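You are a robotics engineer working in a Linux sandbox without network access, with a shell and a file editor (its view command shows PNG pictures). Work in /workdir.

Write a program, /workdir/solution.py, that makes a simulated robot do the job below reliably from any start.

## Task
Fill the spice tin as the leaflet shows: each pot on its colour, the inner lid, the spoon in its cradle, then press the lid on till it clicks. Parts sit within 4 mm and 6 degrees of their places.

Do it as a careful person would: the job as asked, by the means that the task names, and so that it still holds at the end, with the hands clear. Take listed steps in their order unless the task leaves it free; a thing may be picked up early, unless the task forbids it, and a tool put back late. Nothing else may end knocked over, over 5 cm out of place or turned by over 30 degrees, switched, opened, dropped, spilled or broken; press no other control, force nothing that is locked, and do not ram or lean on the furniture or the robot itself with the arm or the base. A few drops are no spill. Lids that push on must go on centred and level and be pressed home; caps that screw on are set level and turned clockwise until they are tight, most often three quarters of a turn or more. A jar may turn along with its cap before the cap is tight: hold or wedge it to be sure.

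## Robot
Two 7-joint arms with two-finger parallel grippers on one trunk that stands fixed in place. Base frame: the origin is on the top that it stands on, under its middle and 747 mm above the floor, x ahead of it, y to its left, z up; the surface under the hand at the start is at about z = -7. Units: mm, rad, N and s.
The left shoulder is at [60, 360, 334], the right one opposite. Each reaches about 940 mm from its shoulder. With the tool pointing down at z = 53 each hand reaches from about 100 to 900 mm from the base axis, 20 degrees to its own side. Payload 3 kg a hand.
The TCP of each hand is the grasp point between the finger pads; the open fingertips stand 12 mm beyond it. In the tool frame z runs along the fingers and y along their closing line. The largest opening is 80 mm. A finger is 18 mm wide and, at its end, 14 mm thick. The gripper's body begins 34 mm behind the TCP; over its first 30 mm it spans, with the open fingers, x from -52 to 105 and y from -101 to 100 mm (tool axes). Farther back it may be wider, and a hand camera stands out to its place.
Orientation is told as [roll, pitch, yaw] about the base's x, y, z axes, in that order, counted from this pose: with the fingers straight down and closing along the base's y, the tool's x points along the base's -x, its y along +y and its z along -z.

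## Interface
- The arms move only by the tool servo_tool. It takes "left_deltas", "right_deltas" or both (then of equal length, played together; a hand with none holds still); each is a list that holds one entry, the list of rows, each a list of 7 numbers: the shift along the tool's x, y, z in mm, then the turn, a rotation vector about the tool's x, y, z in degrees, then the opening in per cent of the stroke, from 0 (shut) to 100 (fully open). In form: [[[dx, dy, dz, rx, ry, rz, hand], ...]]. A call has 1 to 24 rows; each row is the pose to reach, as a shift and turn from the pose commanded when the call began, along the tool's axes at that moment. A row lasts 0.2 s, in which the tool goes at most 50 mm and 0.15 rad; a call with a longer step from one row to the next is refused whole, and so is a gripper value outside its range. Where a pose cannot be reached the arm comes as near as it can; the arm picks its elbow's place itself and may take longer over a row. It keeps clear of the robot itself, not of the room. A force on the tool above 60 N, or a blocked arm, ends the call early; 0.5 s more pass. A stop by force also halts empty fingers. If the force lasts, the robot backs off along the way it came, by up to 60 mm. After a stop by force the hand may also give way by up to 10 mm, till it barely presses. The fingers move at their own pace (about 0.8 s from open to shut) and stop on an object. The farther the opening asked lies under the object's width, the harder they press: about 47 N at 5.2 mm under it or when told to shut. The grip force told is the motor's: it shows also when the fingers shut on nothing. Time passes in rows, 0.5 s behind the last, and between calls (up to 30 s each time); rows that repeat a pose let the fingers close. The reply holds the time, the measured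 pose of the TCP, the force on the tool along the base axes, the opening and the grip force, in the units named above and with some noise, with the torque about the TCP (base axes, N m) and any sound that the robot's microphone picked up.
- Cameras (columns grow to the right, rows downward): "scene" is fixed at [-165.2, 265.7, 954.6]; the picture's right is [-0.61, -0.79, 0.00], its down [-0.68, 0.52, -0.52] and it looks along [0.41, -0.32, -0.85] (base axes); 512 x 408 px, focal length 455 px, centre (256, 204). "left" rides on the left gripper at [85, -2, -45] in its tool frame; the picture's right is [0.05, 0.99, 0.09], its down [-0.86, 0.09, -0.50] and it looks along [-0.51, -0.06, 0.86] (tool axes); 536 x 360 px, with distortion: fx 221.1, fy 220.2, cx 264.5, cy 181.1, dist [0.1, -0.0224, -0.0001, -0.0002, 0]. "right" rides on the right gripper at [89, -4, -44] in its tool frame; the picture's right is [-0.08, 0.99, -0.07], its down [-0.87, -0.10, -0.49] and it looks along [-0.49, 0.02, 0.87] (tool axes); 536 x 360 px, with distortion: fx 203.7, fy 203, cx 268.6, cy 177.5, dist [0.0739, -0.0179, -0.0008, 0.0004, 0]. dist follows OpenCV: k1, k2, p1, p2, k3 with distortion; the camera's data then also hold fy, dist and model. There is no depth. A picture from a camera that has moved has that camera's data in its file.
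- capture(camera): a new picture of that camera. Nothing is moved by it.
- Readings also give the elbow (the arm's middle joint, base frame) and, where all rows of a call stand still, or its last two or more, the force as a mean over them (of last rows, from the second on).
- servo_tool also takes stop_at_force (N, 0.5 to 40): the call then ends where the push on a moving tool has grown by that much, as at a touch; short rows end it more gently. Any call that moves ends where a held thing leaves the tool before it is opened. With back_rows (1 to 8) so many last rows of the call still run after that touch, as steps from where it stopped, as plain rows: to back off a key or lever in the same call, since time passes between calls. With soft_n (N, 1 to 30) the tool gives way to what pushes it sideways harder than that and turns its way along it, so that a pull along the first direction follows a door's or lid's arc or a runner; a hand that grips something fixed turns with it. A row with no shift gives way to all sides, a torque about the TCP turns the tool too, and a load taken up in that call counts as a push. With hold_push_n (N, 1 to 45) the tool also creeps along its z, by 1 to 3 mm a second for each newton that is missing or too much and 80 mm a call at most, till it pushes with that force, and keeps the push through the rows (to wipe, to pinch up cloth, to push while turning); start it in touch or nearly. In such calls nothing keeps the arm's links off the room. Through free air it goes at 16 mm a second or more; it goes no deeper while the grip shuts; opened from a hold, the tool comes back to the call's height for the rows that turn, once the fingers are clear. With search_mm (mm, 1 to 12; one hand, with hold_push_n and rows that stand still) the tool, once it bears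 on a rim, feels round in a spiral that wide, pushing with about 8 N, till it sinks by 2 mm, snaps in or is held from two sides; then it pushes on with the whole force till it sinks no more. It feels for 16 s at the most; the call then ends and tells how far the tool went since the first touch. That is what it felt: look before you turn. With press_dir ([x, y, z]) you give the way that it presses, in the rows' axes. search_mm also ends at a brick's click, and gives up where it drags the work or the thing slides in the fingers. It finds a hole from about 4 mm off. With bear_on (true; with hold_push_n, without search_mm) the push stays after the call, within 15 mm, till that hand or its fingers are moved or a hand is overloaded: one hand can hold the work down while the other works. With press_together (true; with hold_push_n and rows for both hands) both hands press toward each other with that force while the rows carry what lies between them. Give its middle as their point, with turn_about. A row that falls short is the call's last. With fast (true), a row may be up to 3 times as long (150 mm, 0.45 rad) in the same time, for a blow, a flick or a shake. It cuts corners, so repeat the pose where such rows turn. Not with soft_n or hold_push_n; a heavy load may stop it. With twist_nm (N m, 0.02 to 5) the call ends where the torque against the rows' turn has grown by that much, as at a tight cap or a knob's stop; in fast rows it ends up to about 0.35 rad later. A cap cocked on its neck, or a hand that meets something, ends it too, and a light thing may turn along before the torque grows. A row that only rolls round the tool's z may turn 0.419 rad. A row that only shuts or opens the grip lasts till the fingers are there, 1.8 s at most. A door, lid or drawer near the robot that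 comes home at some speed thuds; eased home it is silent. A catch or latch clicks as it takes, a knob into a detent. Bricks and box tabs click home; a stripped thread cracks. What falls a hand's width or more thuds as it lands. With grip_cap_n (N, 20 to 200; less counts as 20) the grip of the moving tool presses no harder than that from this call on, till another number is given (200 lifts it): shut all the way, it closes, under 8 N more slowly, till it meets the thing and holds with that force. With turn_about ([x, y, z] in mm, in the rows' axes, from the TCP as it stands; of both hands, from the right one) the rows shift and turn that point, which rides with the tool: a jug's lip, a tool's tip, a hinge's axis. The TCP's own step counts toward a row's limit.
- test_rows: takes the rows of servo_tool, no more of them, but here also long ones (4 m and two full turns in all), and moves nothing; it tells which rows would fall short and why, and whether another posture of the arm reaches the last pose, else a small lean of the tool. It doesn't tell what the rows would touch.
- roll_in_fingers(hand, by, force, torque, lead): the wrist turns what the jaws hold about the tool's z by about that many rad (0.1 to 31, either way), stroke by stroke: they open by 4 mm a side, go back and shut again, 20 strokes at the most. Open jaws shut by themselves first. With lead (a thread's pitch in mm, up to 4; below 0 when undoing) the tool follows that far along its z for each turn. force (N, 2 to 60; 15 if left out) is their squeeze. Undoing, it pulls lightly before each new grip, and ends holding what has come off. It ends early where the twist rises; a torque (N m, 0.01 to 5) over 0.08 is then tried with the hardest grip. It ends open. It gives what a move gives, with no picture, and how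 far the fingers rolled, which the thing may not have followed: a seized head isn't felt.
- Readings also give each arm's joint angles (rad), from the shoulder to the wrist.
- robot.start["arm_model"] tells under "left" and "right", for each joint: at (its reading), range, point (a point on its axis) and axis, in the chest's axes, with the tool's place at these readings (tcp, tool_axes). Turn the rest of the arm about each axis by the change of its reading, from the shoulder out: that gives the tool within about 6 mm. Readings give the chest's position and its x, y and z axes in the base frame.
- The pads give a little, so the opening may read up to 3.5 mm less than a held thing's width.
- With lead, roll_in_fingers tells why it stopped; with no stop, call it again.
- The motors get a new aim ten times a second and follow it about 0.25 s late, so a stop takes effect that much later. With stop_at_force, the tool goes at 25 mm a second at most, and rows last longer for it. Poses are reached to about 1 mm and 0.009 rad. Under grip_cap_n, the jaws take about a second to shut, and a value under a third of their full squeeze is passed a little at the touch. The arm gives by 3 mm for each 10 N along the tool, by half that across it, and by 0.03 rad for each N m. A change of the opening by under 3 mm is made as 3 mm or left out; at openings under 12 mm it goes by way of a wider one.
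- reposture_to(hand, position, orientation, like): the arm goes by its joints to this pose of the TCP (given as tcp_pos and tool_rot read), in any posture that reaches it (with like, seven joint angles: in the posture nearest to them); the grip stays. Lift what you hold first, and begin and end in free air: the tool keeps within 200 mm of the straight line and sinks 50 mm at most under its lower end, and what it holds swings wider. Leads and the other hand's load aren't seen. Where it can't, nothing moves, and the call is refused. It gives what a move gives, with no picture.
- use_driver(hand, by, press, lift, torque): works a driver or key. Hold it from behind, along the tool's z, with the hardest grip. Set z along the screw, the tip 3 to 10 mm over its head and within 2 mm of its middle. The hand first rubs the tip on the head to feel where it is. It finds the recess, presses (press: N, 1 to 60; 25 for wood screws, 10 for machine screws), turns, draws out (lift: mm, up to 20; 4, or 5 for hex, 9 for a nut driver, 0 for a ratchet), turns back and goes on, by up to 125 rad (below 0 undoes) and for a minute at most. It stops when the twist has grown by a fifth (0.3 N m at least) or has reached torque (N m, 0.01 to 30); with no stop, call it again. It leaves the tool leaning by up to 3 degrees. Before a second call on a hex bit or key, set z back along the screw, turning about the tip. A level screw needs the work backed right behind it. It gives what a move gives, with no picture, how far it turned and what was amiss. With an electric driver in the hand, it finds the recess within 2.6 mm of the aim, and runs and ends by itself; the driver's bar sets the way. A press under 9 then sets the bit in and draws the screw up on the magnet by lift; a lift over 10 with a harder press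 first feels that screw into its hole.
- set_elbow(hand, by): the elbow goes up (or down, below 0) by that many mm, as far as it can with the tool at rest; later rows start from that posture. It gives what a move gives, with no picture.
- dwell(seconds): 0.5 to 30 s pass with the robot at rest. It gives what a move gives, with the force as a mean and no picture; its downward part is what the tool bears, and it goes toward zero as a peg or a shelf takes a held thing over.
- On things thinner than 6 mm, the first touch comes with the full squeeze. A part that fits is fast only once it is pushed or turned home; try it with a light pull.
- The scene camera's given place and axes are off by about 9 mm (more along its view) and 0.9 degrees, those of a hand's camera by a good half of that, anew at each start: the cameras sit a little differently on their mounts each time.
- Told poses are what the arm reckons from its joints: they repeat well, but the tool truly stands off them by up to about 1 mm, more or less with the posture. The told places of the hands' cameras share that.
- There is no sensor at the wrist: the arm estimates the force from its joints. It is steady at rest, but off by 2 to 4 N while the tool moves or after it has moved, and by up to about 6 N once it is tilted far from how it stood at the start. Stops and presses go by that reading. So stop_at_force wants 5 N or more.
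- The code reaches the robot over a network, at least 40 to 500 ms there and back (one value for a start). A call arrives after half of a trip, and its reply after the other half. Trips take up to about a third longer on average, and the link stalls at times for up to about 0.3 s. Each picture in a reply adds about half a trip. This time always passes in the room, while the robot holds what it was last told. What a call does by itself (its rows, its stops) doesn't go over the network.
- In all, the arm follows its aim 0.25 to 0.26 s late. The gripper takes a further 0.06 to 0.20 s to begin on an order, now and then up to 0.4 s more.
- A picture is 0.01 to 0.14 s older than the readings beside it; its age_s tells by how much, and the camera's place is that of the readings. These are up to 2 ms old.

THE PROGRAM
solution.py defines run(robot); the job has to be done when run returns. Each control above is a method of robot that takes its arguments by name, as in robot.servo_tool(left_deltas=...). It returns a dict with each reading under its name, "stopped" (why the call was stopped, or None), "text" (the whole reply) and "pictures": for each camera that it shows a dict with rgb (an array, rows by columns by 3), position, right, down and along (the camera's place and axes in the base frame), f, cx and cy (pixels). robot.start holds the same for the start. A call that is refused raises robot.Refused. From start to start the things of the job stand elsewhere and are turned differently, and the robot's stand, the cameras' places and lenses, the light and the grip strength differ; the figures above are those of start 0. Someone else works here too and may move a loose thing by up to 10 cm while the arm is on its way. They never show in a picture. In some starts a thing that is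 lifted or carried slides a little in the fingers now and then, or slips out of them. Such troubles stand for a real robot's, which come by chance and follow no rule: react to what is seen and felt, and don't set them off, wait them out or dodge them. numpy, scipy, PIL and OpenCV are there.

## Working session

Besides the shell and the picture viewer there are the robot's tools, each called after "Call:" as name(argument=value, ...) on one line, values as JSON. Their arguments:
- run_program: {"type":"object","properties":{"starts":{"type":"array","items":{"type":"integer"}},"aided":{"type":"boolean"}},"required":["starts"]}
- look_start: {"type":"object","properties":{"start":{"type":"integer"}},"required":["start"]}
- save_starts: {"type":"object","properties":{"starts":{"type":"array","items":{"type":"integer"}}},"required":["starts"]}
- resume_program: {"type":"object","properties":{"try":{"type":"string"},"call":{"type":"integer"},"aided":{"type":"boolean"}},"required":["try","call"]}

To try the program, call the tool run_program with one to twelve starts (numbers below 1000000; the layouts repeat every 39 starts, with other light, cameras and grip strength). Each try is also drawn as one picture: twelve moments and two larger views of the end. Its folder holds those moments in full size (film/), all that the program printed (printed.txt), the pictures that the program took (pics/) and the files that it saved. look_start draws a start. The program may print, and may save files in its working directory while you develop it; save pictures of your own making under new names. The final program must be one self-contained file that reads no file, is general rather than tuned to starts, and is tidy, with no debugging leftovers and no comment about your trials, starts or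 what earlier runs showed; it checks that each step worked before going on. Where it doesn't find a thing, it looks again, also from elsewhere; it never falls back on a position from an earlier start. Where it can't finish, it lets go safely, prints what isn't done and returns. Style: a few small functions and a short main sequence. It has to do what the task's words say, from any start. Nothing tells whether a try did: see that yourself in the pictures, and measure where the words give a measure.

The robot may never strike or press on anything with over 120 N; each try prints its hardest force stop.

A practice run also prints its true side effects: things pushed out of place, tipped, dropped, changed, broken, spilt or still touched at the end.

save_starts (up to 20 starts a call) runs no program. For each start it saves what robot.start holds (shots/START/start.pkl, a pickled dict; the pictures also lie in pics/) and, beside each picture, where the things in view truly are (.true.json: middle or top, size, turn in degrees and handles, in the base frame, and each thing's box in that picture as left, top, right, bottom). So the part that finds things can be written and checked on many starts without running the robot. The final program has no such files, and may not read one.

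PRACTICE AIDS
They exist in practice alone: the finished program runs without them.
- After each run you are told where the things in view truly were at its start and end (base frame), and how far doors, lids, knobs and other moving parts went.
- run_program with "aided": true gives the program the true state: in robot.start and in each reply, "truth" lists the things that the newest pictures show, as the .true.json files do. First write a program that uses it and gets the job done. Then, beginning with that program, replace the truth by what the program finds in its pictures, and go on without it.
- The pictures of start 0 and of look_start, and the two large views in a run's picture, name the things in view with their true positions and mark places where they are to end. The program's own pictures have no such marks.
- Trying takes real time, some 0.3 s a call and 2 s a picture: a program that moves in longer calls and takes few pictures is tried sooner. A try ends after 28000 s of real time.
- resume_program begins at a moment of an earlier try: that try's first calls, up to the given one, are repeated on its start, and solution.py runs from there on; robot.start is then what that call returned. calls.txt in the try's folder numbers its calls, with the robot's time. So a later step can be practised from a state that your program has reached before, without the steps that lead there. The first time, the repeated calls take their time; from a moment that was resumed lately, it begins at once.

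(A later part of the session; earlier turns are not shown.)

```bash
cd /workdir && cat src/c_see.py src/d_arm.py
```

```text
# ---------------------------------------------------------------- seeing

Tiles = namedtuple("Tiles", "centres width")
CELL = 3
GAMMA = 1.75  # blurred edges keep their place only in linear light
# How far a fit is expected to shift and turn a thing.
LOOSE, LEVEL, ON_TABLE = (5, 5, 5, 0.1, 0.1, 0.1), (3, 3, 0.3, 0, 0, 0.05), (5, 5, 0, 0, 0, 0.05)
GOOD_FIT, FAIR_FIT, COLOUR_GAP = 0.5, 0.38, 0.5
FINGER_BOXES = [lattice((-10, 10), (-1, 15.5), (-7, 12.5)), lattice((-12, 12), (6, 28), (-36, -5))]


def sample(image, pixels):
    """The image at a two-dimensional array of pixel positions."""
    return cv2.remap(image, pixels.astype(np.float32), None, cv2.INTER_LINEAR,
                     borderMode=cv2.BORDER_REPLICATE)


class View:
    """One picture of a hand camera. Its methods take points in the camera's frame."""

    def __init__(self, arm, picture):
        self.arm, self.tool, self.opening = arm, arm.pose, arm.opening
        told = np.eye(4)
        told[:3] = np.column_stack([picture[key] for key in ("right", "down", "along", "position")])
        self.mount = inv(self.tool) @ told
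        self.focal = np.array([picture["f"], picture.get("fy", picture["f"])])
        self.centre = np.array([picture["cx"], picture["cy"]])
        self.distortion = picture.get("dist", np.zeros(5))
        self.rgb = cv2.GaussianBlur(picture["rgb"].astype(np.float32), (0, 0), 0.6)
        self.haze = 0.4 * self.rgb.mean()
        self.tone = np.log(self.rgb + self.haze)

    @property
    def pose(self):
        return self.tool @ self.arm.camera_fix @ self.mount

    def pixels(self, points):
        depth = np.maximum(points[..., 2], 0.45 * norm(points, axis=-1))
        x, y = points[..., 0] / depth, points[..., 1] / depth
        k1, k2, p1, p2, k3 = self.distortion
        square = x * x + y * y
        gain = 1 + square * (k1 + square * (k2 + square * k3)) + 2 * (p1 * y + p2 * x)
        return np.stack([x * gain + p2 * square, y * gain + p1 * square], -1) * self.focal + self.centre

    def shows(self, points, past_fingers=True):
        """Which of the points fall in the picture, and not on the fingers."""
        mask = np.zeros(self.rgb.shape[:2], np.uint8)
        mask[4:-4, 4:-4] = 1
        from_tool = inv(self.pose) @ self.tool
        for box, side in itertools.product(FINGER_BOXES if past_fingers else [], (-1, 1)):
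            corners = apply(from_tool, (box + (0, self.opening / 2, 0)) * (1, side, 1))
            cv2.fillConvexPoly(mask, cv2.convexHull(self.pixels(corners).astype(np.int32)), 0)
        pixels = np.clip(self.pixels(points), 0, np.array(mask.shape[::-1]) - 1).astype(int)
        return (mask[pixels[..., 1], pixels[..., 0]] > 0) & (unit(points)[..., 2] > 0.5)

    def edges(self, points, tangents, reach):
        """For each outline point: its normal, the pixels along that to an edge, and a weight."""
        pixels = self.pixels(points)
        along = unit(self.pixels(points + 0.1 * tangents) - pixels)
        normals = along[:, ::-1] * (-1, 1)
        steps = np.arange(-np.ceil(reach) - 1, np.ceil(reach) + 1.1, 0.5)
        lines = pixels[:, None] + normals[:, None] * steps[:, None]
        both = np.array([sample(self.rgb, lines + side * along[:, None]) for side in (-0.7, 0.7)]) + 1
        mean = both.mean(axis=(0, 2), keepdims=True)
        before, after = (both / mean) ** GAMMA / GAMMA * mean / (mean + self.haze)
        slope = norm((before + after)[:, 2:] - (before + after)[:, :-2], axis=2) / 2
        askew = norm(after - before, axis=2)[:, 2:-2] / 1.4
        left, middle, right, steps = slope[:, :-2], slope[:, 1:-1], slope[:, 2:], steps[2:-2]
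        strength = np.maximum(middle - 1.5 * askew, 0) * (middle >= np.maximum(left, right))
        best = np.argmax(np.sqrt(strength) * np.exp(-(steps / reach) ** 2), axis=1)
        chosen = np.arange(len(points)), best
        fine = (right - left)[chosen] / np.maximum((2 * middle - left - right)[chosen], 1e-6)
        return normals, steps[best] + np.clip(fine, -1, 1) / 4, np.minimum(strength[chosen] / 0.07, 1)

    def edge_map(self, xs, ys, z):
        """Edge directions (as doubled angles) on a level grid, and where the grid is seen."""
        points = apply(inv(self.pose), np.dstack([*np.meshgrid(xs, ys), np.full((len(ys), len(xs)), z)]))
        blur = 0.35 * CELL * self.focal[0] / (self.pose[2, 3] - z)
        plan = sample(cv2.GaussianBlur(self.tone, (0, 0), blur), self.pixels(points))
        slope = cv2.Sobel(plan, -1, 0, 1) - 1j * cv2.Sobel(plan, -1, 1, 0)
        doubled = (slope * slope).sum(axis=2) / 64
        seen = self.shows(points)
        return seen * doubled / (np.abs(doubled) + 0.07 ** 2), seen.astype(np.float32)


def facing(views, point, count):
    """The nearest few of the views that have the point in their field."""
    sights = {view: apply(inv(view.pose), point) for view in views}
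    inside = [view for view, sight in sights.items()
              if unit(sight)[2] > 0.5 and np.all(np.abs(view.pixels(sight) - view.centre) < 1.15 * view.centre)]
    return sorted(inside, key=lambda view: norm(sights[view]))[:count]


def visible(view, points, covers):
    """Which of the points (base frame) the view shows, with those things in the way."""
    shown = view.shows(apply(inv(view.pose), points))
    for thing in covers:
        shown &= ~thing.hides(points, view.pose[:3, 3])
    return shown


def align(views, outline, placing, spread, reach):
    """Fit parameters, expected within +-spread, so that an outline lies on the pictures' edges.

    placing(parameters, view) maps the model into the camera's frame, and outline(view, that map)
    gives its visible points and tangents. Returns the parameters and the share that fits.
    """
    count = len(spread)
    x = np.zeros(count)
    for margin in np.geomspace(reach, 1, reach + 2):
        table = [np.zeros((0, count + 3))]
        for view in views:
            placed = placing(x * spread, view)
            points, tangents = outline(view, placed)
            if len(points) < 8:
                continue
            seen = apply(placed, points)
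            span = max(1.5, margin * view.focal[0] / np.median(seen[:, 2]))
            normals, offsets, weights = view.edges(seen, tangents @ placed[:3, :3].T, span)
            nudged = [apply(placing((x + d) * spread, view), points) for d in 1e-3 * np.eye(count)]
            slopes = 1e3 * ((view.pixels(np.array(nudged)) - view.pixels(seen)) * normals).sum(axis=2)
            table.append(np.c_[slopes.T, offsets, weights, np.full(len(points), span / 3)])
        table = np.vstack(table)
        slopes, (offsets, weights, slack) = table[:, :count], table[:, count:].T
        step = np.zeros(count)
        for _ in range(5):
            weighted = slopes.T * weights / (1 + ((offsets - slopes @ step) / slack) ** 2)
            step = np.linalg.solve(weighted @ slopes + np.eye(count), weighted @ offsets - x)
        x += step
    fits = np.abs(offsets - slopes @ step) < 1.5 * slack
    return x * spread, (weights * fits).sum() / (len(fits) + 10)


def outliner(thing, covers=()):
    def outline(view, placed):
        points, tangents = silhouette(thing.shape, inv(placed)[:3, 3])
        itself = thing.at(view.pose @ placed @ grow(1 / thing.scale))
        shown = visible(view, apply(itself.frame, points), [itself, *covers])
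        return points[shown], tangents[shown]
    return outline


def fit(thing, views, covers=(), spread=LOOSE, reach=7):
    """The thing as it fits the views best near its pose, and the share of its outline that fits."""
    pivot = apply(thing.pose, np.array([0, 0, 0.7 * thing.height]))

    def posed(x):
        return thing.at(shift(*pivot + x[:3]) @ turn(*x[3:]) @ shift(*-pivot) @ thing.pose)

    covers = [other for other in covers if other.distance(pivot) < thing.radius + 120]
    x, score = align(facing(views, thing.middle, 5), outliner(thing, covers),
                     lambda x, view: inv(view.pose) @ posed(x).frame, np.array(spread), reach)
    return posed(x), score


def refit(thing, views, covers, spread=LOOSE):
    """The best of a level, a close and a wide fit, with a preference in that order."""
    fits = [fit(thing.settled(), views, covers, np.minimum(spread, LEVEL), 3), fit(thing, views, covers, spread, 3),
            fit(thing, views, covers, spread, 9)]
    return fits[np.argmax([score + bonus for (_, score), bonus in zip(fits, (0.1, 0.03, 0))])]


def tiling(area, width=120):
    return Tiles(lattice(*(np.arange(first + width / 2, last + width / 3, width) for first, last in zip(*area))), width)


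def hunt(guesses, views, tiles):
    """Slide the guesses (things at the origin) over the tiles. Yields placings of them, likeliest first."""
    size = tiles.width // CELL
    xs, ys = (np.arange(min(along) - 240, max(along) + 240, CELL) for along in tiles.centres.T)
    level = np.median([(g.pose @ shift(z=0.6 * g.height))[2, 3] for g in guesses])
    maps = {view: [sliding_window_view(m, (size, size)) for m in view.edge_map(xs, ys, level)] for view in views}
    peaks = []
    for x, y in tiles.centres:
        nearest = facing(views, np.array([x, y, level]), 4)
        for guess in guesses if nearest else []:
            placed = guess.at(shift(x, y) @ guess.pose)
            votes, voters = np.zeros((size, size)), 0.5
            for view in nearest:
                eye, (edges, seen) = view.pose[:3, 3], maps[view]
                points, tangents = silhouette(guess.shape, apply(inv(placed.frame), eye))
                strokes = apply(placed.frame, np.array([points[::2], points[::2] + 0.1 * tangents[::2]]))
                rays = strokes[:, ~placed.hides(strokes[0], eye)] - eye
                spots, ahead = eye[:2] + rays[..., :2] * (level - eye[2]) / rays[..., 2:]
                cells, once = np.unique(np.round((spots - (xs[0], ys[0])) / CELL), axis=0, return_index=True)
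                column, row = np.clip(cells.astype(int) - size // 2, 0, (len(xs) - size, len(ys) - size)).T
                doubled = ((unit(ahead - spots)[once] @ (1, -1j)) ** 2).astype(np.complex64)
                votes += np.tensordot(doubled, edges[row, column], 1).real / len(row)
                voters += seen[row[::4], column[::4]].mean(axis=0)
            votes = cv2.GaussianBlur(votes / voters, (0, 0), 0.6)
            for row, column in np.argwhere((votes == cv2.dilate(votes, np.ones((13, 13)))) & (votes > 0.1)):
                spot = (x, y) + CELL * (np.array([column, row]) - size // 2)
                peaks.append((votes[row, column], spot, guess))
    taken = np.zeros((0, 2))
    for _, spot, guess in sorted(peaks, key=lambda peak: -peak[0]):
        if np.sum(norm(taken - spot, axis=1) < 30) < 3 + len(guesses) // 20:
            taken = np.vstack([taken, spot])
            yield guess.at(shift(*spot) @ guess.pose)


def colours_at(points, views, covers):
    """The colours that the views show at the points, as shares of white."""
    found = [np.zeros((0, 3))]
    for view in views:
        colours = sample(view.rgb, view.pixels(apply(inv(view.pose), points))[None])[0]
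        found.append(colours[visible(view, points, covers)] / view.arm.white)
    return np.vstack(found)


def colour_gap(colours, wanted, share=0.35):
    """How unlike the wanted colour the best share of the samples is; the rest may be glare or labels."""
    def traits(rgb):
        grey = np.mean(rgb, axis=-1, keepdims=True)
        hue = (rgb - grey) / np.hypot(norm(rgb - grey, axis=-1, keepdims=True), 0.17)
        return np.concatenate([hue, 0.45 * np.log(grey + 0.15)], axis=-1)

    if len(colours) < 5:
        return 1.0
    return np.quantile(norm(traits(colours) - traits(np.array(wanted)), axis=1), share)


def pad_edges():
    """The dark pads' edges on the open fingers (tool frame): points, tangents and outward normals."""
    edges = [((8.5, 49.5, -3), (8.5, 49.5, 7), (0, 1, 0)), ((8.5, 41.5, 10), (8.5, 47.5, 10), (0, 0, 1)),
             ((-6, 48.7, -5.2), (7, 48.7, -5.2), (0, 1, 0))]
    rows = [np.array([point, unit(np.subtract(end, start)), outward]) * (1, side, 1)
            for start, end, outward in edges for point in np.linspace(start, end, 10) for side in (-1, 1)]
    return np.swapaxes(rows, 0, 1)


def centre_camera(arm, views):
    """Correct the place of a hand's camera by where it sees that hand's open fingers."""
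    points, tangents, outward = pad_edges()
    from_tool = inv(views[0].pose) @ views[0].tool
    shade = np.median([view.tone.mean(axis=2) for view in views], axis=0)
    tries = lattice(range(-12, 13), range(-12, 13), range(-20, 21, 2)) @ from_tool[:3, :3]
    outside, inside = (sample(shade, views[0].pixels(apply(from_tool, tries[:, None] + points + side * outward)))
                       for side in (1.0, -1.0))
    rough = tries[np.argmax(np.clip(outside - inside, -0.5, 0.5).sum(axis=1))]

    def outline(view, placed):
        shown = view.shows(apply(placed, points), past_fingers=False)
        return points[shown], tangents[shown]

    fine, _ = align(views, outline, lambda x, view: inv(view.pose) @ view.tool @ shift(*rough + x),
                    np.full(3, 3.0), reach=2)
    arm.camera_fix = shift(*-rough - fine) @ arm.camera_fix


def measure_tin(tin, views):
    """Fit the tin's pose and size together with the way each camera is turned on its mount."""
    def posed(x):
        pose = tin.pose @ shift(*x[:3]) @ turn(z=x[3])
        return Thing(tin.name, TIN, tin.scale + x[4], pose)

    def fixed(x, arm):
        return turn(*x[5:8] if arm.side == "left" else x[8:]) @ arm.camera_fix

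    x, score = align(views, outliner(tin),
                     lambda x, view: inv(view.tool @ fixed(x, view.arm) @ view.mount) @ posed(x).frame,
                     np.array([8, 8, 8, 0.1, 0.04] + 6 * [0.01]), reach=14)
    for arm in {view.arm for view in views}:
        arm.camera_fix = fixed(x, arm)
    return posed(x), score


def read_wells(tin, views):
    """The tin, turned as in the leaflet, and the seat of each colour in it."""
    for arm in {view.arm for view in views}:
        own = [view for view in views if view.arm is arm]
        board = colours_at(apply(tin.frame, at_height(loop(125), 0)), own, [tin])
        arm.white = arm.white * np.median(board[board[:, 2] >= np.median(board[:, 2])], axis=0)
    floors = [colours_at(apply(tin.frame @ shift(*well), TIN.skin), views, [tin]) for well in WELLS]
    gaps = [[colour_gap(floor, colour) for floor in floors] for colour in POT_COLOURS.values()]
    wells = dict(zip(POT_COLOURS, at_height(WELLS, FLOOR)[linear_sum_assignment(gaps)[1]]))
    yaw = turn(z=np.arctan2(wells["orange"][1], wells["orange"][0]))
    return tin.at(tin.pose @ yaw), {name: shift(*apply(inv(yaw), well)) for name, well in wells.items()}


def mismatch(thing, colour, views, covers, share=0.35):
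    """How unlike that colour the thing looks, counting it against it if a pot's colour is nearer."""
    if colour is None:
        return COLOUR_GAP / 2
    seen = colours_at(apply(thing.frame, thing.shape.skin), facing(views, thing.middle, 4), [thing, *covers])
    gap, rival = colour_gap(seen, colour, share), min(colour_gap(seen, other, share) for other in POT_COLOURS.values())
    return gap + (gap - rival if thing.shape is POT else 0)


def tiles_in_colour(guess, views, area, covers):
    """The small tiles of the area that stand out most in the colour of the guess (a thing at the origin)."""
    centres, width = tiling(area, 30)
    gaps = np.array([mismatch(guess.at(shift(x, y) @ guess.pose), guess.colour, views, covers, 0.6) for x, y in centres])
    round_about = np.array([np.quantile(gaps[norm(centres - centre, axis=1) < 80], 0.4) for centre in centres])
    return Tiles(centres[np.argsort(gaps - 0.6 * round_about)[:16]], width)


def clashes(thing, other):
    is_twin = thing.shape is other.shape and norm(thing.middle - other.middle) < 1.3 * thing.radius
    return is_twin or other.distance(thing.corners).min() < -12


def search(group, guesses, views, tiles, known):
    """Look for things of one shape on the tiles. Gives a merit and a pose for each that is found."""
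    def gaps(one):
        return np.array([mismatch(one, thing.colour, views, known) for thing in group])

    def doubt(one):
        """Against a find: that it is sunk into other things, or far from where the thing was."""
        was = [min(norm(one.middle - thing.middle), 200) for thing in group if thing.pose is not None]
        return 1.5 * sum(np.mean(other.distance(one.corners) < -1.5) for other in known) + sum(was) / 1500

    roughs = (one for one in itertools.islice(hunt(guesses, views, tiles), 200) if gaps(one).min() < 1.5 * COLOUR_GAP)
    fits = [fit(rough, views, known) for rough in itertools.islice(roughs, 15 + 6 * len(group))]
    fits += [fit(one.at(one.pose @ shift(z=36 * one.scale) @ DOWN), views, known)
             for one, score in fits if one.is_toppled and score > FAIR_FIT]
    found, merits = [], []
    for one, score in sorted(fits, key=lambda pair: doubt(pair[0]) - pair[1]):
        if score > 0.6 * FAIR_FIT and not any(clashes(one, other) for other in found):
            one, score = refit(one, views, known)
            gap = gaps(one)
            if score > 0.85 * FAIR_FIT and gap.min() < COLOUR_GAP and not any(clashes(one, other) for other in known):
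                found.append(one)
                merits.append(np.where(gap < COLOUR_GAP, score - gap / 2 - doubt(one), 0))
    pairs = zip(*linear_sum_assignment(np.reshape(merits, (-1, len(group))), maximize=True))
    return {group[k]: (merits[n][k], found[n].pose) for n, k in pairs if merits[n][k] > 0.1}


# ---------------------------------------------------------------- moving

class Trouble(Exception):
    """A step did not work out."""


def hand_points(opening, tip):
    """Points on the fingers (as far out as tip), the gripper's body, the camera and the wrist (tool frame)."""
    finger = np.vstack([lattice(np.linspace(-9, 9, 5), np.linspace(0, 14, 4), [tip]),
                        *(lattice((-9, 9), [y], [z]) for y, z in ((15, -5), (20, -13), (25, -21), (26, -30)))])
    return np.vstack([*((finger + (0, opening / 2, 0)) * (1, side, 1) for side in (-1, 1)),
                      lattice((-20, 20), range(-98, 99, 7), [-34]), lattice((-32, 32), range(-100, 101, 20), (-52, -85)),
                      lattice(range(62, 123, 12), (-22, 0, 22), [-38]), lattice((-52, 120), (-20, 20), (-55, -80)),
                      *(at_height(loop(46)[::6], z) for z in (-115, -150, -200, -260))])


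class Arm:
    def __init__(self, robot, side):
        self.robot, self.side, self.sign = robot, side, 1 if side == "left" else -1
        self.shoulder = np.add(robot.start["chest position"], robot.start["arm_model"][side]["point"][0])
        self.camera_fix, self.white = np.eye(4), np.ones(3)
        self.width, self.load, self.clicked, self.dead_ends = 80.0, None, False, []
        self.read(robot.start)

    def read(self, reply):
        pose = shift(*reply[self.side + "_tcp_pos"])
        pose[:3, :3] = Rotation.from_euler("xyz", reply[self.side + "_tool_rot"]).as_matrix() @ DOWN[:3, :3]
        if self.load:
            self.load.pose = pose @ inv(self.pose) @ self.load.pose
        self.pose, self.opening, self.view = pose, reply[self.side + "_opening"], None
        self.elbow = reply[self.side + "_elbow"] - self.shoulder
        self.clicked |= bool(re.search("heard:.*(click|snap)", reply["text"]))
        return reply

    def look(self):
        self.view = self.view or View(self, self.robot.capture(camera=self.side)["pictures"][self.side])
        return self.view

    def rows(self, poses):
        steps = inv(self.pose) @ np.array(poses)
        turns = Rotation.from_matrix(steps[:, :3, :3]).as_rotvec(degrees=True)
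        for last, this in zip(turns, turns[1:]):  # count on past half a turn
            this -= 360 * unit(this) * (norm(this - last) > 180)
        return {self.side + "_deltas": [np.c_[steps[:, :3, 3], turns, [self.width / 0.8] * len(steps)].tolist()]}

    def reaches(self, poses):
        """How many of the poses the arm could go through in turn."""
        try:
            short = re.search(r"fall short: row (\d+)", self.robot.test_rows(**self.rows(poses))["text"])
        except self.robot.Refused:
            return 0
        return int(short[1]) - 1 if short else len(poses)

    def follow(self, corners, pace=45.0, retreat=True, **options):
        """Go through the poses, by pace mm a row. True if a touch that was asked for ends the move."""
        path = [self.pose]
        for corner in corners:
            last, step = path[-1], inv(path[-1]) @ corner
            spin = Rotation.from_matrix(step[:3, :3]).as_rotvec()
            count = int(max(norm(step[:3, 3]) / pace, norm(spin) / 0.13)) + 1
            path += [last @ shift(*step[:3, 3] * k) @ turn(*spin * k) for k in np.arange(1, count + 1) / count]
        for k in range(1, len(path), 24):
            reply = self.read(self.robot.servo_tool(**self.rows(path[k:k + 24]), **options))
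            if reply["stopped"] and "as was asked" in reply["text"]:
                return True
            if "blocked" in reply["text"] and retreat:
                self.follow([path[k - 1]], retreat=False)
            if reply["stopped"] or "out of reach" in reply["text"]:
                raise Trouble(f"the {self.side} arm stopped: {reply['stopped'] or 'out of reach'}")
        return False

    def rise(self, height):
        """Go up to that height, aslant if the way straight up is barred."""
        lift, aside = height - self.pose[2, 3], range(-160, 161, 80)
        if lift > 5:
            tops = [shift(*way) @ self.pose for way in sorted(lattice(aside, aside, [lift]), key=norm)]
            self.follow([next((top for top in tops if self.reaches([top])), tops[0])])

    def grip(self, width):
        self.width = width
        self.read(self.robot.servo_tool(**self.rows([self.pose] * 3)))

    def polar(self, pose):
        """A pose as bearing, radius, height, two leans and the roll, seen from the shoulder."""
        x, y, _ = pose[:3, 3] - self.shoulder
        local = turn(z=-np.arctan2(y, x)) @ pose @ DOWN
        roll = wrap(heading(local) + self.sign * np.pi / 4) - self.sign * np.pi / 4
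        lean = Rotation.from_matrix((local @ turn(z=-roll))[:3, :3]).as_rotvec()
        return np.array([np.arctan2(y, x), np.hypot(x, y), pose[2, 3], lean[0], lean[1], roll])

    def unpolar(self, bearing, radius, z, lean_x, lean_y, roll):
        place = shift(*self.shoulder[:2]) @ turn(z=bearing) @ shift(radius, 0, z)
        return place @ turn(lean_x, lean_y) @ turn(z=roll) @ DOWN

    def route(self, start, end, berth=320):
        """Poses along the straight way, bent so that it gives the shoulder a berth."""
        first, last = self.polar(start), self.polar(end)
        share, sweep = np.arange(1, 7) / 6, (last[0] - first[0]) / np.pi
        way = first + np.outer(share, last - first)
        chord = np.sinc(sweep) / sum(k * np.sinc(k * sweep) / r for k, r in ((1 - share, first[1]), (share, last[1])))
        swerve = 400 * np.minimum(share, 1 - share) * min(1, 3 * abs(sweep) + abs(last[5] - first[5]) / 2)
        way[:, 1] = np.maximum(chord, np.minimum(way[:, 1] + swerve, berth))
        return [self.unpolar(*row) for row in way]

    def strain(self, poses):
        """How awkward the poses are for the arm; infinite where they are out of its reach."""
        axes = np.swapaxes(poses[..., :3, :3], -1, -2)
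        flange = poses[..., :3, 3] - 207 * axes[..., 2, :] - self.shoulder
        outward = unit(np.einsum("...ij,...j", axes[..., :2, :2], flange[..., :2]))
        wrist = flange - 88 * np.einsum("...i,...ij", outward, axes[..., :2, :])
        reach, from_other_arm = norm(wrist, axis=-1), np.hypot(wrist[..., 0], wrist[..., 1] + 2 * self.shoulder[1])
        roll = np.abs(wrap(np.arctan2(-outward[..., 1], -outward[..., 0]) + self.sign * np.pi / 4))
        cost = ((reach - np.clip(reach, 260, 650)) / 25) ** 2 + (roll / 2) ** 4 + (230 / from_other_arm) ** 12
        return np.where((reach > 188) & (reach < 708) & (roll < 2.75) & (from_other_arm > 185), cost, np.inf)

    def is_splayed(self):
        """Whether the elbow has swung far out to one side."""
        x, y = unit((self.pose @ shift(z=-207))[:2, 3] - self.shoulder[:2])
        return abs(self.elbow @ (-y, x, 0)) > 160

    def reposture(self, pose, twist=0.0):
        """Go by the joints, elbow up, with the shoulder twisted against the upper arm by that much."""
        bearing, *_, roll = self.polar(pose)
        try:
            reply = self.read(self.robot.reposture_to(
                hand=self.side, position=pose[:3, 3].tolist(),
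                orientation=Rotation.from_matrix((pose @ DOWN)[:3, :3]).as_euler("xyz").tolist(),
                like=[twist - self.sign * bearing, 0, -twist, 2.3, 0, 0.85, self.sign * roll]))
        except self.robot.Refused as refusal:
            raise Trouble(f"the {self.side} arm finds no way: {refusal}") from refusal
        if reply["stopped"]:
            raise Trouble(f"the {self.side} arm stopped: {reply['stopped']}")
```

```bash
cd /workdir && cat src/e_bench.py src/f_find.py
```

```text
# ---------------------------------------------------------------- the workplace

AREA = (60, -780), (660, 900)
# Where the left camera looks to cover the table: x, y, distance, yaw, pitch. The right one mirrors it.
INNER_SIGHTS = [(350, 290, 400, 0, 0.4), (310, 170, 340, 0, 0.7), (340, 60, 380, -0.9, 0.4)]
OUTER_SIGHTS = [(360, 380, 400, 0.9, 0.4), (340, 550, 400, 0, 0.5), (340, 660, 380, 1.2, 0.3)]
HIGH = 320  # a hand at this height passes over the leaflet
UPRIGHT = 510  # at this reach the upper arm stands upright, so that the shoulder can be twisted freely
LEANS = np.radians([-55, -42, -30, -20, -10, 0, 10, 20, 30, 38, 45, 57, 70])
# Grips on a toppled pot: place along its axis, width, depth of the fingertips past the axis, the tool's two leans.
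RESCUES = ([(46.5, 15.5, depth, 0, lean) for depth in (5, -1) for lean in (-90, -70, -45, 45, 60, 75, 90)]
           + [(z, 55, depth, 0, lean) for z, depth in ((18, 8), (9, 0), (18, -4), (27, -4), (18, -12), (27, -12))
              for lean in (-150, -120, -90, -60, *range(45, 170, 15))]
           + [(width / 2, width, depth, lean, 0) for width, depth in ((36, -12), (53, 4)) for lean in (-90, 90)])
Move = namedtuple("Move", "cost take leave opening width")
TRUNK = Thing("trunk", pose=np.eye(4), shape=TIN._replace(tubes=[disc(75, -60, 290)] + [
    (60, y, 0, radius, -60, top) for y in (-360, 360) for radius, top in ((102, 130), (86, 600))]))


def viewpoint(target, distance, yaw, pitch):
    """The tool pose from which the hand's camera faces the target."""
    return shift(*target) @ turn(z=yaw) @ turn(y=pitch) @ DOWN @ shift(0.5 * distance - 87, 0, 45 - 0.87 * distance)


def grips(part):
    """Ways to hold a part: the tool's poses in its frame and its openings, before and after the fingers shut.

    There is a row for each kind of grip and a column for each yaw. Fingers that come down askew
    turn the part into line as they shut.
    """
    (places, tips), scale = part.shape.hold, part.scale
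    kinds = [(shift(scale * x, 0, scale * tips + 12 * np.cos(lean) + 8 * np.sin(abs(lean))), askew,
              turn(y=lean) @ DOWN, scale * width, 15 + 22 * abs(askew)) for x, width, askew in places for lean in LEANS]
    if part.is_toppled:
        kinds = [(shift(z=scale * z), 0, turn(*np.radians(leans)) @ DOWN @ shift(z=depth - 12), scale * width, 9)
                 for z, width, depth, *leans in RESCUES]
    yaws = np.array([turn(z=yaw) for yaw in around(2 if part.shape is SPOON else 24)])
    rows = [(place @ yaws @ turn(z=askew) @ tool, place @ yaws @ tool, width + play, width)
            for place, askew, tool, width, play in kinds]
    return map(np.array, zip(*rows))


class Bench:
    """The two arms, of which one works while the other stands aside, and what is known of the things."""

    def __init__(self, robot):
        self.arms = [Arm(robot, "left"), Arm(robot, "right")]
        self.arm, self.aside = self.arms[0], {}
        self.tin = self.layout = self.wells = None
        self.parts, self.seated = [], []
        self.taken_at = self.swung_to = None
        self.clicked = False
        self.slants = itertools.cycle((1.0, -1.5, -2.4, 1.6, -0.8))

    def known(self, *left_out):
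        names = [thing.name for thing in left_out]
        return [thing for thing in [self.tin, *self.parts] if thing.pose is not None and thing.name not in names]

    def goal(self, part, stop=None):
        """Where the part is to go: to its seat, unless there is a stopover. The spoon's is on the inner lid."""
        base = self.parts[-3] if part.shape is SPOON else self.tin
        seat = shift(*base.middle[:2], self.tin.pose[2, 3]) @ turn(z=heading(base.pose))
        return seat @ shift(*base.scale * part.seat[:3, 3]) if stop is None else stop

    def is_covered(self):
        lid = self.parts[-1]
        return lid.pose is not None and norm((lid.middle - self.tin.middle)[:2]) < self.tin.radius

    def above(self, poses):
        """The tool poses, lifted so that a held part passes over the tin."""
        lifted = np.array(poses)
        lifted[..., 2, 3] = np.maximum(poses[..., 2, 3], self.tin.pose[2, 3] + 130 * self.tin.scale + 12)
        return lifted

    def crowding(self, poses, hand, things, least_gap=2):
        """How near the hand comes to anything at these poses; infinite where it would touch."""
        points = hand @ np.swapaxes(poses[..., :3, :3], -1, -2) + poses[..., None, :3, 3]
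        beside, behind, up = np.moveaxis(apply(inv(self.layout), points), -1, 0)
        leaflet = 205 + 0.45 * up - behind
        gap = np.min([up + BOARD, 830 - np.abs(beside), np.maximum(leaflet, 4 + leaflet / 30)]
                     + [thing.distance(points) for thing in things + [TRUNK]], axis=(0, -1))
        return np.where(gap > least_gap, 30 / (np.abs(gap - least_gap) + 1), np.inf)

    def costs(self, arm, part, pose, holds, openings):
        """The cost of each of these grips on the part at that pose."""
        tools, there = pose @ holds, part.at(pose)
        costs = np.maximum(arm.strain(tools), arm.strain(self.above(tools)))
        costs += 12 * (1 + np.minimum(holds[..., 2, 2], tools[..., 2, 2]))  # leaning
        costs += norm(holds[..., :2, 3], axis=-1) / (3 if part.is_toppled else 20)  # off centre
        costs += sum(20 * np.exp(-(apart(tools, tried) / 35) ** 2) for tried in arm.dead_ends)
        costs[tools[..., 2, 2] > -0.48] = np.inf
        near = [thing for thing in self.known(part) if thing.distance(there.middle) < 280]
        tip, least_gap = (12, 0) if part.is_toppled else (6, 2)
        for opening, (back, weight) in itertools.product(set(openings), ((0, 0.8), (18, 0.2), (40, 0.2))):
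            chosen, hand = np.isfinite(costs) & (openings == opening)[:, None], hand_points(opening, tip) - (0, 0, back)
            costs[chosen] += weight * self.crowding(tools[chosen], hand, near + [there], least_gap)
        return costs

    def best_move(self, arm, part, stop):
        """The cheapest move that brings a part to its goal."""
        goal, (takes, leaves, openings, widths) = self.goal(part, stop), grips(part)
        total = (self.costs(arm, part, part.pose, takes, openings)[:, :, None]
                 + self.costs(arm, part, goal, leaves, openings)[:, None])
        total[np.any(takes != leaves, axis=(1, 2, 3))] += np.inf if stop is None else 6
        if part.shape.is_round:
            total += 0.3 * np.abs(wrap(around(24) + heading(goal) - around(24)[:, None] - heading(part.pose)))
        else:
            total += np.where(np.eye(takes.shape[1]), 0, np.inf)
        row, i, j = np.unravel_index(np.argmin(total), total.shape)
        return Move(total[row, i, j], part.pose @ takes[row, i], goal @ leaves[row, j], openings[row], widths[row])

    def plan(self, part, stop):
        """The best move that the working arm can really make, if need be from another posture."""
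        arm = self.arm
        for _ in range(16):
            move = self.best_move(arm, part, stop)
            if move.cost == np.inf:
                break
            over, play = self.above(move.take), [shift(x, y, -3) @ move.leave for x, y in lattice((-3, 3), (-3, 3))]
            there, onward = [*arm.route(arm.pose, over), move.take, over], arm.route(over, self.above(move.leave)) + play
            reached = 0 if arm in self.aside else arm.reaches(there + onward)
            if reached == len(there + onward):
                return move
            if not self.swing(move.take):
                arm.dead_ends.append(move.take if reached < len(there) else move.leave)
        raise Trouble(f"the {arm.side} arm can't move the {part.name}")

    def swing(self, pose):
        """Bring the arm into its natural posture, high above a pose. False if it already stands about so."""
        arm = self.arm
        bearing, radius, *_, roll = arm.polar(pose)
        target = arm.unpolar(bearing, np.clip(radius, 380, 480), HIGH, 0, 0, roll)
        if arm.pose is self.swung_to and apart(target, arm.pose) < 80:
            return False
        arm.rise(HIGH)
        arm.reposture(target)
        self.aside.pop(arm, None)
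        self.swung_to = arm.pose
        return True

    def travel(self, *poses):
        """Bring the working hand to the first of these poses above the things to which it finds a way."""
        arm = self.arm
        for pose, afresh in itertools.product(poses, (False, True)):
            is_far = norm((pose - arm.pose)[:2, 3]) > 100
            if afresh or arm in self.aside or (is_far and arm.is_splayed() and not arm.load):
                self.swing(pose)
            for route in (arm.route(arm.pose, pose, berth) for berth in (320, 400)):
                if arm.reaches(route) == len(route):
                    arm.follow(route, pace=25 if arm.load else 45)
                    return
        raise Trouble(f"the {arm.side} arm finds no way")

    def room(self, arm):
        """How far a hand may go to its side. There may be a wall beyond the work and the robot's own width."""
        return 320 if self.layout is None else np.clip(arm.sign * self.layout[1, 3] + 670, 320, 780)

    def use(self, arm):
        """Work with this arm. The other stands aside, its upper arm upright and its slim side toward the work."""
        for other in self.arms:
            if other is not arm and self.aside.get(other, 0) < self.room(other) - 20:
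                bearing = np.arcsin((other.sign * self.room(other) - other.shoulder[1]) / UPRIGHT)
                toward = -other.sign * 0.6 if self.layout is None else other.polar(self.layout @ DOWN)[0]
                other.rise(HIGH)
                other.reposture(other.unpolar(bearing, UPRIGHT, HIGH, 0, 0, 0), other.sign * (bearing - toward))
                self.aside[other] = self.room(other)
        self.arm = arm

    def look_at(self, target, slant=0.0, distance=270, pitch=0.25):
        """A picture of the target, taken from about that angle beside the line from the shoulder."""
        arm, tries = self.arm, lattice(around(24) - np.pi, (-0.4, -0.15, 0.1, 0.35, 0.6))
        bearing = arm.polar(shift(*target) @ DOWN)[0]
        poses = np.array([self.above(viewpoint(target, distance, bearing + yaw, lean)) for yaw, lean in tries])
        cost = arm.strain(poses) + self.crowding(poses, hand_points(80, 12), []) + (tries - (slant, pitch)) ** 2 @ (3, 8)
        self.travel(*poses[np.argsort(cost)[:np.isfinite(cost).sum()][:40:8]])
        return arm.look()

    def survey(self, arm, sights):
        """Pictures of the table from those sights for which the arm has room."""
        views = []
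        self.use(arm)
        for x, y, distance, yaw, pitch in sights:
            if y < self.room(arm):
                arm.rise(HIGH - 80)
                self.travel(viewpoint((x, arm.sign * y, 0), distance, arm.sign * yaw, pitch))
                views.append(arm.look())
        return views


# ---------------------------------------------------------------- finding

def find_tin(bench, views):
    """Find the tin in a survey, then measure it and true up the cameras from close by."""
    guesses = [Thing("tin", TIN, scale, shift(z=6) @ turn(z=yaw))
               for scale, yaw in lattice((0.93, 1.0, 1.07), around(24)[:4])]
    fits = [fit(rough, views, spread=(8, 8, 8, 0, 0, 0.1), reach=14)
            for rough in itertools.islice(hunt(guesses, views, tiling(AREA)), 9)]
    if not fits:
        return False
    tin, _ = measure_tin(max(fits, key=lambda pair: pair[1])[0], views)
    bench.tin, _ = read_wells(tin, views)
    bench.layout = bench.tin.pose
    for arm in bench.arms[::-1]:
        views += bench.survey(arm, OUTER_SIGHTS)
        views += [bench.look_at(tin.middle, arm.sign * slant, 220) for slant in (0.4, -0.8, -2.0)]
    tin, score = measure_tin(tin, views)
    bench.tin, bench.wells = read_wells(tin, views)
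    bench.layout = bench.tin.pose
    return score > GOOD_FIT


def find_everything(bench):
    for _ in range(3):
        views = []
        for arm in bench.arms:
            views += bench.survey(arm, INNER_SIGHTS)
            centre_camera(arm, views[-len(INNER_SIGHTS):])
        if find_tin(bench, views):
            break
    else:
        raise Trouble("the tin is nowhere to be seen")
    kinds = [[(name + " pot", POT, POT_COLOURS[name], seat) for name, seat in bench.wells.items()],
             [("inner lid", INNER_LID, POT_COLOURS["black"], shift(z=LEDGE))],
             [("spoon", SPOON, BRASS, CRADLE)], [("lid", LID, WALNUT, shift(z=LID_SEAT))]]
    for kind in kinds:
        group = [Thing(name, shape, bench.tin.scale, None, colour, seat) for name, shape, colour, seat in kind]
        guesses = restings(group[0], bench.layout[2, 3] + np.array([2, -BOARD]))
        for part, (_, pose) in search(group, guesses, views, tiling(AREA), bench.known()).items():
            part.pose = pose
        bench.parts += group


def model_of(bench, thing):
    """What to match to the pictures for this thing, and the things that may hide it."""
    if thing is bench.tin:
        return joined(thing, bench.seated), bench.known(thing, *bench.seated)
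    return thing, bench.known(thing)


def update(bench, thing, pose):
    for part in bench.seated if thing is bench.tin else []:
        part.pose = pose @ inv(thing.pose) @ part.pose
    thing.pose = pose


def track(bench, thing, *earlier):
    """Update a thing's pose from the present picture and earlier ones. False if it isn't near its old place."""
    (model, covers), view = model_of(bench, thing), bench.arm.look()
    seen, score = refit(model, [view, *earlier], covers, ON_TABLE if thing is bench.tin else LOOSE)
    least = FAIR_FIT if thing is bench.tin or norm(seen.middle - model.middle) < 4 else GOOD_FIT
    if score < least or (thing is not bench.arm.load and mismatch(seen, thing.colour, [view], covers) > 1.3 * COLOUR_GAP):
        return False
    update(bench, thing, seen.pose)
    return True


def whereabouts(bench, model, views, area, covers):
    """Guesses at how a lost thing may rest, likeliest first, and the tiles on which to try them."""
    board, tiles = bench.layout[2, 3], tiling(area)
    if model.seat is None:
        yield [model.at(shift(z=board) @ turn(z=heading(model.pose) + yaw)) for yaw in (-0.3, 0, 0.3)], tiles
        return
    yield restings(model, board + np.array([-BOARD, 2, model.seat[2, 3] + 6])), tiles
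    ways = [((-8, LEDGE), [0.2]), ([-4], (0.4, 0.65))]
    if model.shape is POT:
        tiles = tiles_in_colour(model.at(shift(z=board + 8)), views, area, covers)
        ways = [((-BOARD, 3, 40), [1.57]), ((-BOARD, 3), [2.43]), ((-8, 8, 24, 40), (0, 0.3, 0.6, 0.9, 1.25, 1.9))]
    for levels, tilts in ways:
        yield restings(model, board + np.array(levels), tilts), tiles


def seek(bench, thing, views, area, least_merit):
    """Search an area for a thing that has been moved or has fallen."""
    (model, covers), finds = model_of(bench, thing), [(0, None)]
    for guesses, tiles in whereabouts(bench, model, views, area, covers):
        finds += search([model], guesses, views, tiles, covers).values()
        merit, pose = max(finds, key=lambda pair: pair[0])
        if merit > 0.45:
            break
    if merit > least_merit:
        update(bench, thing, pose)
    return merit > least_merit


def find(bench, thing, anew=False):
    """Bring a thing's pose up to date, looking ever more widely unless it is at its old place."""
    views = [bench.arm.look()]
    if thing.pose is not None:
        if not anew and track(bench, thing):
            return
        spot = np.r_[thing.middle[:2], bench.layout[2, 3] + 30]
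        views.append(bench.look_at(spot, 0, 250, 0.45))
        if not anew and track(bench, thing):
            return
        views += [bench.look_at(spot, bench.arm.sign * next(bench.slants), 290, 0.1) for _ in range(2)]
        if seek(bench, thing, views, (spot[:2] - 180, spot[:2] + 180), 0.27):
            return
    for arm in [] if bench.arm.load else bench.arms:
        views += bench.survey(arm, INNER_SIGHTS + OUTER_SIGHTS)
    if not seek(bench, thing, views, AREA, 0.18):
        raise Trouble(f"the {thing.name} is nowhere to be seen")
```

```bash
cd /workdir && cat src/g_job.py src/z_tail.py; cat ed.py
```

```text
# ---------------------------------------------------------------- the job

def easiest(bench, part, stop=None):
    """The least cost of moving the part to its goal, and the arm that has it. An arm with little room is spared."""
    costs = [bench.best_move(arm, part, stop).cost + 4 * (arm is not bench.arm) + 9 * (bench.room(arm) < 480) for arm in bench.arms]
    return min(costs), bench.arms[np.argmin(costs)]


def free_places(bench, part):
    """Poses beside the tin in which the part could be stood."""
    spots = [bench.layout @ shift(x, y) for x, y in lattice(range(-240, 321, 80), (-60, 20, 100))]
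    return [spot @ turn(z=yaw) for spot in spots for yaw in around(1 if part.shape.is_round else 4)
            if all(norm((other.middle - spot[:3, 3])[:2]) > other.radius + part.radius + 15 for other in bench.known())]


def landings(part):
    """How a part may be left on a free place, and a cost for each way.

    A toppled pot is left aslant, so that it falls onto its foot, or else lying handy for a new grip.
    """
    if not part.is_toppled:
        return [(np.eye(4), 0)]
    slants = [(turn(z=way) @ turn(x=0.65), 0) for way in around(6)] + [(turn(x=np.pi / 2), 40)]
    return [(part.resting(slant @ shift(z=-part.height / 3), 1).pose, cost) for slant, cost in slants]


def next_move(bench, part):
    """The arm to use, and a stopover if the part is best stood down and taken anew on its way."""
    best = (np.inf, None, None) if bench.is_covered() or part.is_toppled else (*easiest(bench, part), None)
    for place in free_places(bench, part) if best[0] > 32 else []:
        onward = easiest(bench, part.at(place))[0] + 5
        for landing, extra in landings(part):
            if onward + extra + 12 < best[0]:
                cost, arm = easiest(bench, part, place @ landing)
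                best = min(best, (cost + onward + extra, arm, place @ landing), key=lambda move: move[0])
    if best[0] == np.inf:
        raise Trouble(f"the {part.name} is out of reach")
    return best[1:]


def pick_up(bench, part, stop):
    """Take the part and lift it. Returns the tool pose that would leave it at its goal."""
    arm, move = bench.arm, bench.plan(part, stop)
    arm.width = move.opening
    bench.travel(bench.above(move.take))
    if not track(bench, part):
        raise Trouble(f"the {part.name} has moved")
    from_above, move = arm.look(), bench.plan(part, stop)
    arm.width, hold = move.opening, inv(part.pose) @ move.take
    bench.travel(bench.above(move.take))
    if arm.follow([move.take @ shift(z=-32)], stop_at_force=12) or not track(bench, part, from_above):
        raise Trouble(f"the way to the {part.name} has changed")
    take = part.pose @ hold
    arm.follow([take @ shift(z=-24), take], pace=4, stop_at_force=9)
    is_on_board = arm.pose[2, 3] < bench.layout[2, 3] + 15
    if norm((take - arm.pose)[:3, 3]) < 5 or is_on_board:
        arm.grip(0)
    if not 0.6 * move.width < arm.opening < move.width + 5:
        arm.dead_ends.append(take)
        raise Trouble(f"the fingers missed the {part.name}")
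    arm.load, part.pose, bench.taken_at = part, arm.pose @ inv(move.leave) @ bench.goal(part, stop), arm.pose
    arm.follow([shift(z=12) @ arm.pose, bench.above(arm.pose)], pace=20)
    return move.leave


def lower(bench, part, goal):
    """Look at the part in the hand and lower it onto the goal till it bears. True if it got there."""
    arm, as_taken = bench.arm, part.pose
    track(bench, part)
    slack = 5 + max(0, (part.pose - as_taken)[2, 3])
    if part.shape.is_round:
        goal = goal @ turn(z=heading(inv(goal) @ part.pose))
    leave = goal @ inv(part.pose) @ arm.pose
    off_wall = shift(*(bench.tin.pose - goal)[:2, 3] * 0.035) @ leave
    bears = arm.follow([shift(z=-6) @ bench.above(off_wall), shift(z=22) @ off_wall, shift(z=17) @ leave], stop_at_force=10)
    for top, bottom in ((16, 8), (7, -4)):
        bears = bears or arm.follow([shift(z=top) @ leave, shift(z=bottom) @ leave], pace=2, stop_at_force=7)
    return arm.pose[2, 3] - leave[2, 3] < slack


def press_home(arm):
    """Press the held lid down. True if it clicks."""
    arm.clicked = False
    arm.follow([shift(z=-22) @ arm.pose], pace=1.5, stop_at_force=38)
    if not arm.clicked:
        arm.follow([arm.pose] * 12, hold_push_n=45, press_dir=(-arm.pose[2, :3]).tolist())
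    return arm.clicked


def set_down(bench, part, leave, stop):
    """Carry the held part to its goal and set it down there."""
    arm = bench.arm
    bench.travel(bench.above(leave))
    for _ in range(3):
        if stop is None and part.radius < 60 and not track(bench, bench.tin):
            before = bench.tin.pose
            find(bench, bench.tin)
            leave = bench.tin.pose @ inv(before) @ leave
            bench.travel(bench.above(leave))
        if lower(bench, part, bench.goal(part, stop)):
            break
        arm.follow([bench.above(arm.pose)], pace=15)
    else:
        raise Trouble(f"the {part.name} doesn't go in")
    if part.shape is LID and stop is None:
        bench.clicked = press_home(arm)
    part.pose[2, 3] = bench.goal(part, stop)[2, 3]


def let_go(bench):
    """Open the fingers a little and rise. Returns a picture taken on the way."""
    arm = bench.arm
    arm.load = None
    if arm.width == 0:
        arm.grip(max(arm.opening, 11) + 9)
    arm.follow([arm.pose @ shift(z=-8), arm.pose @ shift(z=-25)])
    close_by = arm.look()
    arm.follow([bench.above(arm.pose)], pace=25)
    return close_by


def back_off(bench):
    """After a mishap: put back what the hand still holds, and rise."""
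    arm = bench.arm
    if arm.load:
        arm.grip(0)
        if arm.opening > 4:
            arm.follow([bench.above(arm.pose)], pace=15)
            bench.travel(bench.above(bench.taken_at))
            arm.follow([bench.taken_at], stop_at_force=9)
    let_go(bench)


def is_seated(bench, part):
    distance, angle = part.offset(bench.goal(part))
    return angle < (7 if part.shape is POT else 5) and (bench.clicked if part.shape is LID else distance < 3.3)


def move_part(bench, part):
    arm, stop = next_move(bench, part)
    bench.use(arm)
    if stop is None and part.radius > 60:
        bench.look_at(bench.tin.middle)
        find(bench, bench.tin)
        bench.use(arm)
    set_down(bench, part, pick_up(bench, part, stop), stop)
    close_by = let_go(bench)
    is_sure = part.pose[2, 2] > 0.95 and track(bench, part, close_by)
    if not is_sure or (stop is None and not is_seated(bench, part)):
        find(bench, part, anew=True)
    if stop is None and not bench.is_covered() and not track(bench, bench.tin, close_by):
        find(bench, bench.tin)


def put_in(bench, part, unsure):
    """Get one part onto its seat, starting afresh after each mishap."""
    reason = "it doesn't sit right"
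    for _ in range(10):
        try:
            if unsure:
                back_off(bench)
                find(bench, part, anew=True)
                if not bench.is_covered():
                    find(bench, bench.tin)
            if not is_seated(bench, part):
                move_part(bench, part)
            if is_seated(bench, part):
                return bench.seated.append(part)
            unsure = False
        except Trouble as trouble:
            unsure, reason = True, trouble
    raise Trouble(f"the {part.name} is not in place ({reason})")


def put_in_layer(bench, layer):
    """Put the parts in one by one, then see from several sides that all are in place."""
    for part in layer:
        put_in(bench, part, unsure=part.pose is None)
    views = [bench.look_at(bench.tin.middle, bench.arm.sign * slant, 230, 0.1) for slant in (-1.2, -0.3, 0.6)]
    for part in layer:
        bench.seated.remove(part)
        put_in(bench, part, unsure=not (track(bench, part, *views[:-1]) and is_seated(bench, part)))


def run(robot):
    bench = Bench(robot)
    try:
        find_everything(bench)
        *pots, inner_lid, spoon, lid = bench.parts
        for layer in (pots, [inner_lid, spoon], [lid]):
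            put_in_layer(bench, layer)
        print("Done: the tin is filled and its lid has clicked home.")
    except (Trouble, robot.Refused) as trouble:
        left = ", ".join(part.name for part in bench.parts if part not in bench.seated)
        print(f"Stopped: {trouble}. Not put in: {left or 'all parts'}.")
        with suppress(Trouble, robot.Refused):
            back_off(bench)
    with suppress(Trouble, robot.Refused):
        bench.arm.rise(HIGH)


# ======== development log
import pickle as _pk, time as _tm, traceback as _tb
np.set_printoptions(precision=1, suppress=True, linewidth=200)
_LOG = open('log.txt', 'w'); _S = dict(clock=0, truth={}, shots=[], bench=None)
def _log(*a): print('%6.1f' % _S['clock'], *a, file=_LOG, flush=True)
def _desc(t): return '%s c%s yaw%.1f tilt%.1f' % (t.name, t.middle, np.degrees(heading(t.pose)), np.degrees(np.arccos(min(1, t.pose[2, 2])))) if t.pose is not None else t.name + ' MISSING'
def _true(t):
    n = {'tin': 'steel spice tin', 'lid': 'spice tin lid', 'inner lid': 'flat inner lid', 'spoon': 'brass spice spoon'}.get(t.name, t.name.replace(' pot', ' spice pot'))
    x = _S['truth'].get(n)
    if not x: return ''
    if t.pose is None: return 'TRUE %s tilt %s' % (x['centre'], x['tilt'])
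    return 'ERR %s%s ttilt %s' % (t.middle - x['centre'], '' if t.shape.is_round else ' dyaw %.1f' % np.degrees(wrap(heading(t.pose) - np.radians(x['yaw']))), x['tilt'])
def _extra(r): return ' | '.join(l for l in r['text'].split('\n') if not l.startswith(('left_', 'right_', 'chest', 'left joints', 'right joints', 'clock')))[:230].replace('the force on the tool changed by as much as was asked; the commanded pose now lies on the row\'s line, as far along as the tool got', 'TOUCH')
class _Spy:
    def __init__(s, r): s.r = r; s.start = r.start; s.Refused = r.Refused
    def __getattr__(s, name):
        def call(**k):
            try: r = getattr(s.r, name)(**k)
            except s.Refused as e: _log('   REFUSED', name, e); raise
            _S['clock'] = r.get('clock', _S['clock'])
            side = k.get('hand') or k.get('camera') or ('left' if 'left_deltas' in k else 'right')
            if name == 'capture':
                _S['truth'].update({t['name']: t for t in r.get('truth') or []})
                b = _S['bench']; a = [a for a in b.arms if a.side == side][0]
                d = dict(r['pictures'][side], side=side, tool=a.pose, opening=a.opening, truth=r.get('truth'), tag=_S['clock'], fix=a.camera_fix, white=a.white,
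                         things={t.name: t.pose for t in [b.tin] + b.parts if t}, scale=b.tin and b.tin.scale, seated=[t.name for t in b.seated], layout=b.layout)
                d['rgb'] = cv2.imencode('.png', d['rgb'])[1]; _S['shots'].append(d)
            elif name == 'test_rows':
                if 'short' in r['text']: _log('     test', r['text'][:200])
            else:
                _log('    ', name[:5], side[0], np.array(r[side + '_tcp_pos']), 'rot', np.degrees(r[side + '_tool_rot']).round(), 'F', np.array(r[side + '_force']), 'w', r[side + '_opening'], 'q', np.array(r[side + '_joint angles']), _extra(r))
            return r
        return call
def _wrap(name, before=None, after=None):
    f = globals()[name]
    def g(*a, **k):
        if before: _log(before(*a, **k))
        t0 = _tm.process_time(); r = f(*a, **k)
        if after: _log(after(r, *a, **k), '(%.1fs)' % (_tm.process_time() - t0))
        return r
    globals()[name] = g
_fit = refit
def refit(*a, **k):
    r = _fit(*a, **k); _S['score'] = r[1]; _S['mm'] = -1; return r
_mm = mismatch
def mismatch(*a):
    _S['mm'] = _mm(*a); return _S['mm']
_wrap('track', after=lambda r, b, t, *a, **k: '  track%s #%d %s sc%.2f mm%.2f %s %s' % (' held' * (t is b.arm.load), len(_S['shots']) - 1, 'ok' if r else 'LOST', _S['score'], _S['mm'], _desc(t), _true(t)))
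_wrap('seek', after=lambda r, b, t, *a: '  SEEK #%d %s %s %s' % (len(_S['shots']) - 1, r, _desc(t), _true(t)))
_wrap('measure_tin', after=lambda r, *a: '  measure s%.3f sc%.2f %s %s' % (r[0].scale, r[1], _desc(r[0]), _true(r[0])))
_wrap('find_everything', after=lambda r, b: 'FOUND\n' + '\n'.join('         found %s %s' % (_desc(t), _true(t)) for t in [b.tin] + b.parts))
_wrap('put_in', before=lambda b, p, unsure: ('PUT ' if unsure or p.offset(b.goal(p))[0] > 3.3 else 'ok ') + p.name)
_wrap('next_move', after=lambda r, b, p: '  move %s' % r[0].side + ('' if r[1] is None else ' STOPOVER %s' % r[1][:3, 3]))
_wrap('lower', after=lambda r, b, p, g, *a: '  lower %s dz %.1f' % ('ok' if r else 'JAM', p.pose[2, 3] - g[2, 3]))
_wrap('is_seated', after=lambda r, b, p: '  seated? %s %s' % (r, np.array(p.offset(b.goal(p)))))
def _tinit(s, m): Exception.__init__(s, m); _log('TROUBLE', m)
Trouble.__init__ = _tinit
_binit = Bench.__init__
def _bi(s, r): _binit(s, r); _S['bench'] = s
Bench.__init__ = _bi
_run = run
def run(robot):
    try: _run(_Spy(robot))
    except Exception: _log(_tb.format_exc()); print(_tb.format_exc()[-600:])
    _log('END cpu', _tm.process_time()); _pk.dump(_S['shots'], open('shots.pkl', 'wb'))
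def sub(f,a,b):
    f='/workdir/src/'+f+'.py'; s=open(f).read(); assert s.count(a)==1,(f,a,s.count(a)); open(f,'w').write(s.replace(a,b))
def func(f,name,new):
    """replace a def (top level or method) by new text"""
    import re
    f='/workdir/src/'+f+'.py'; L=open(f).read().split('\n')
    i=[k for k,l in enumerate(L) if re.match(r'\s*def '+name+r'\(',l)]; assert len(i)==1,(name,i); i=i[0]
    ind=len(L[i])-len(L[i].lstrip()); j=i+1
    while j<len(L) and (not L[j].strip() or len(L[j])-len(L[j].lstrip())>ind): j+=1
    while not L[j-1].strip(): j-=1
    if not new:
        while j<len(L) and not L[j].strip(): j+=1
    L[i:j]=new.strip('\n').split('\n') if new else []; open(f,'w').write('\n'.join(L))
```

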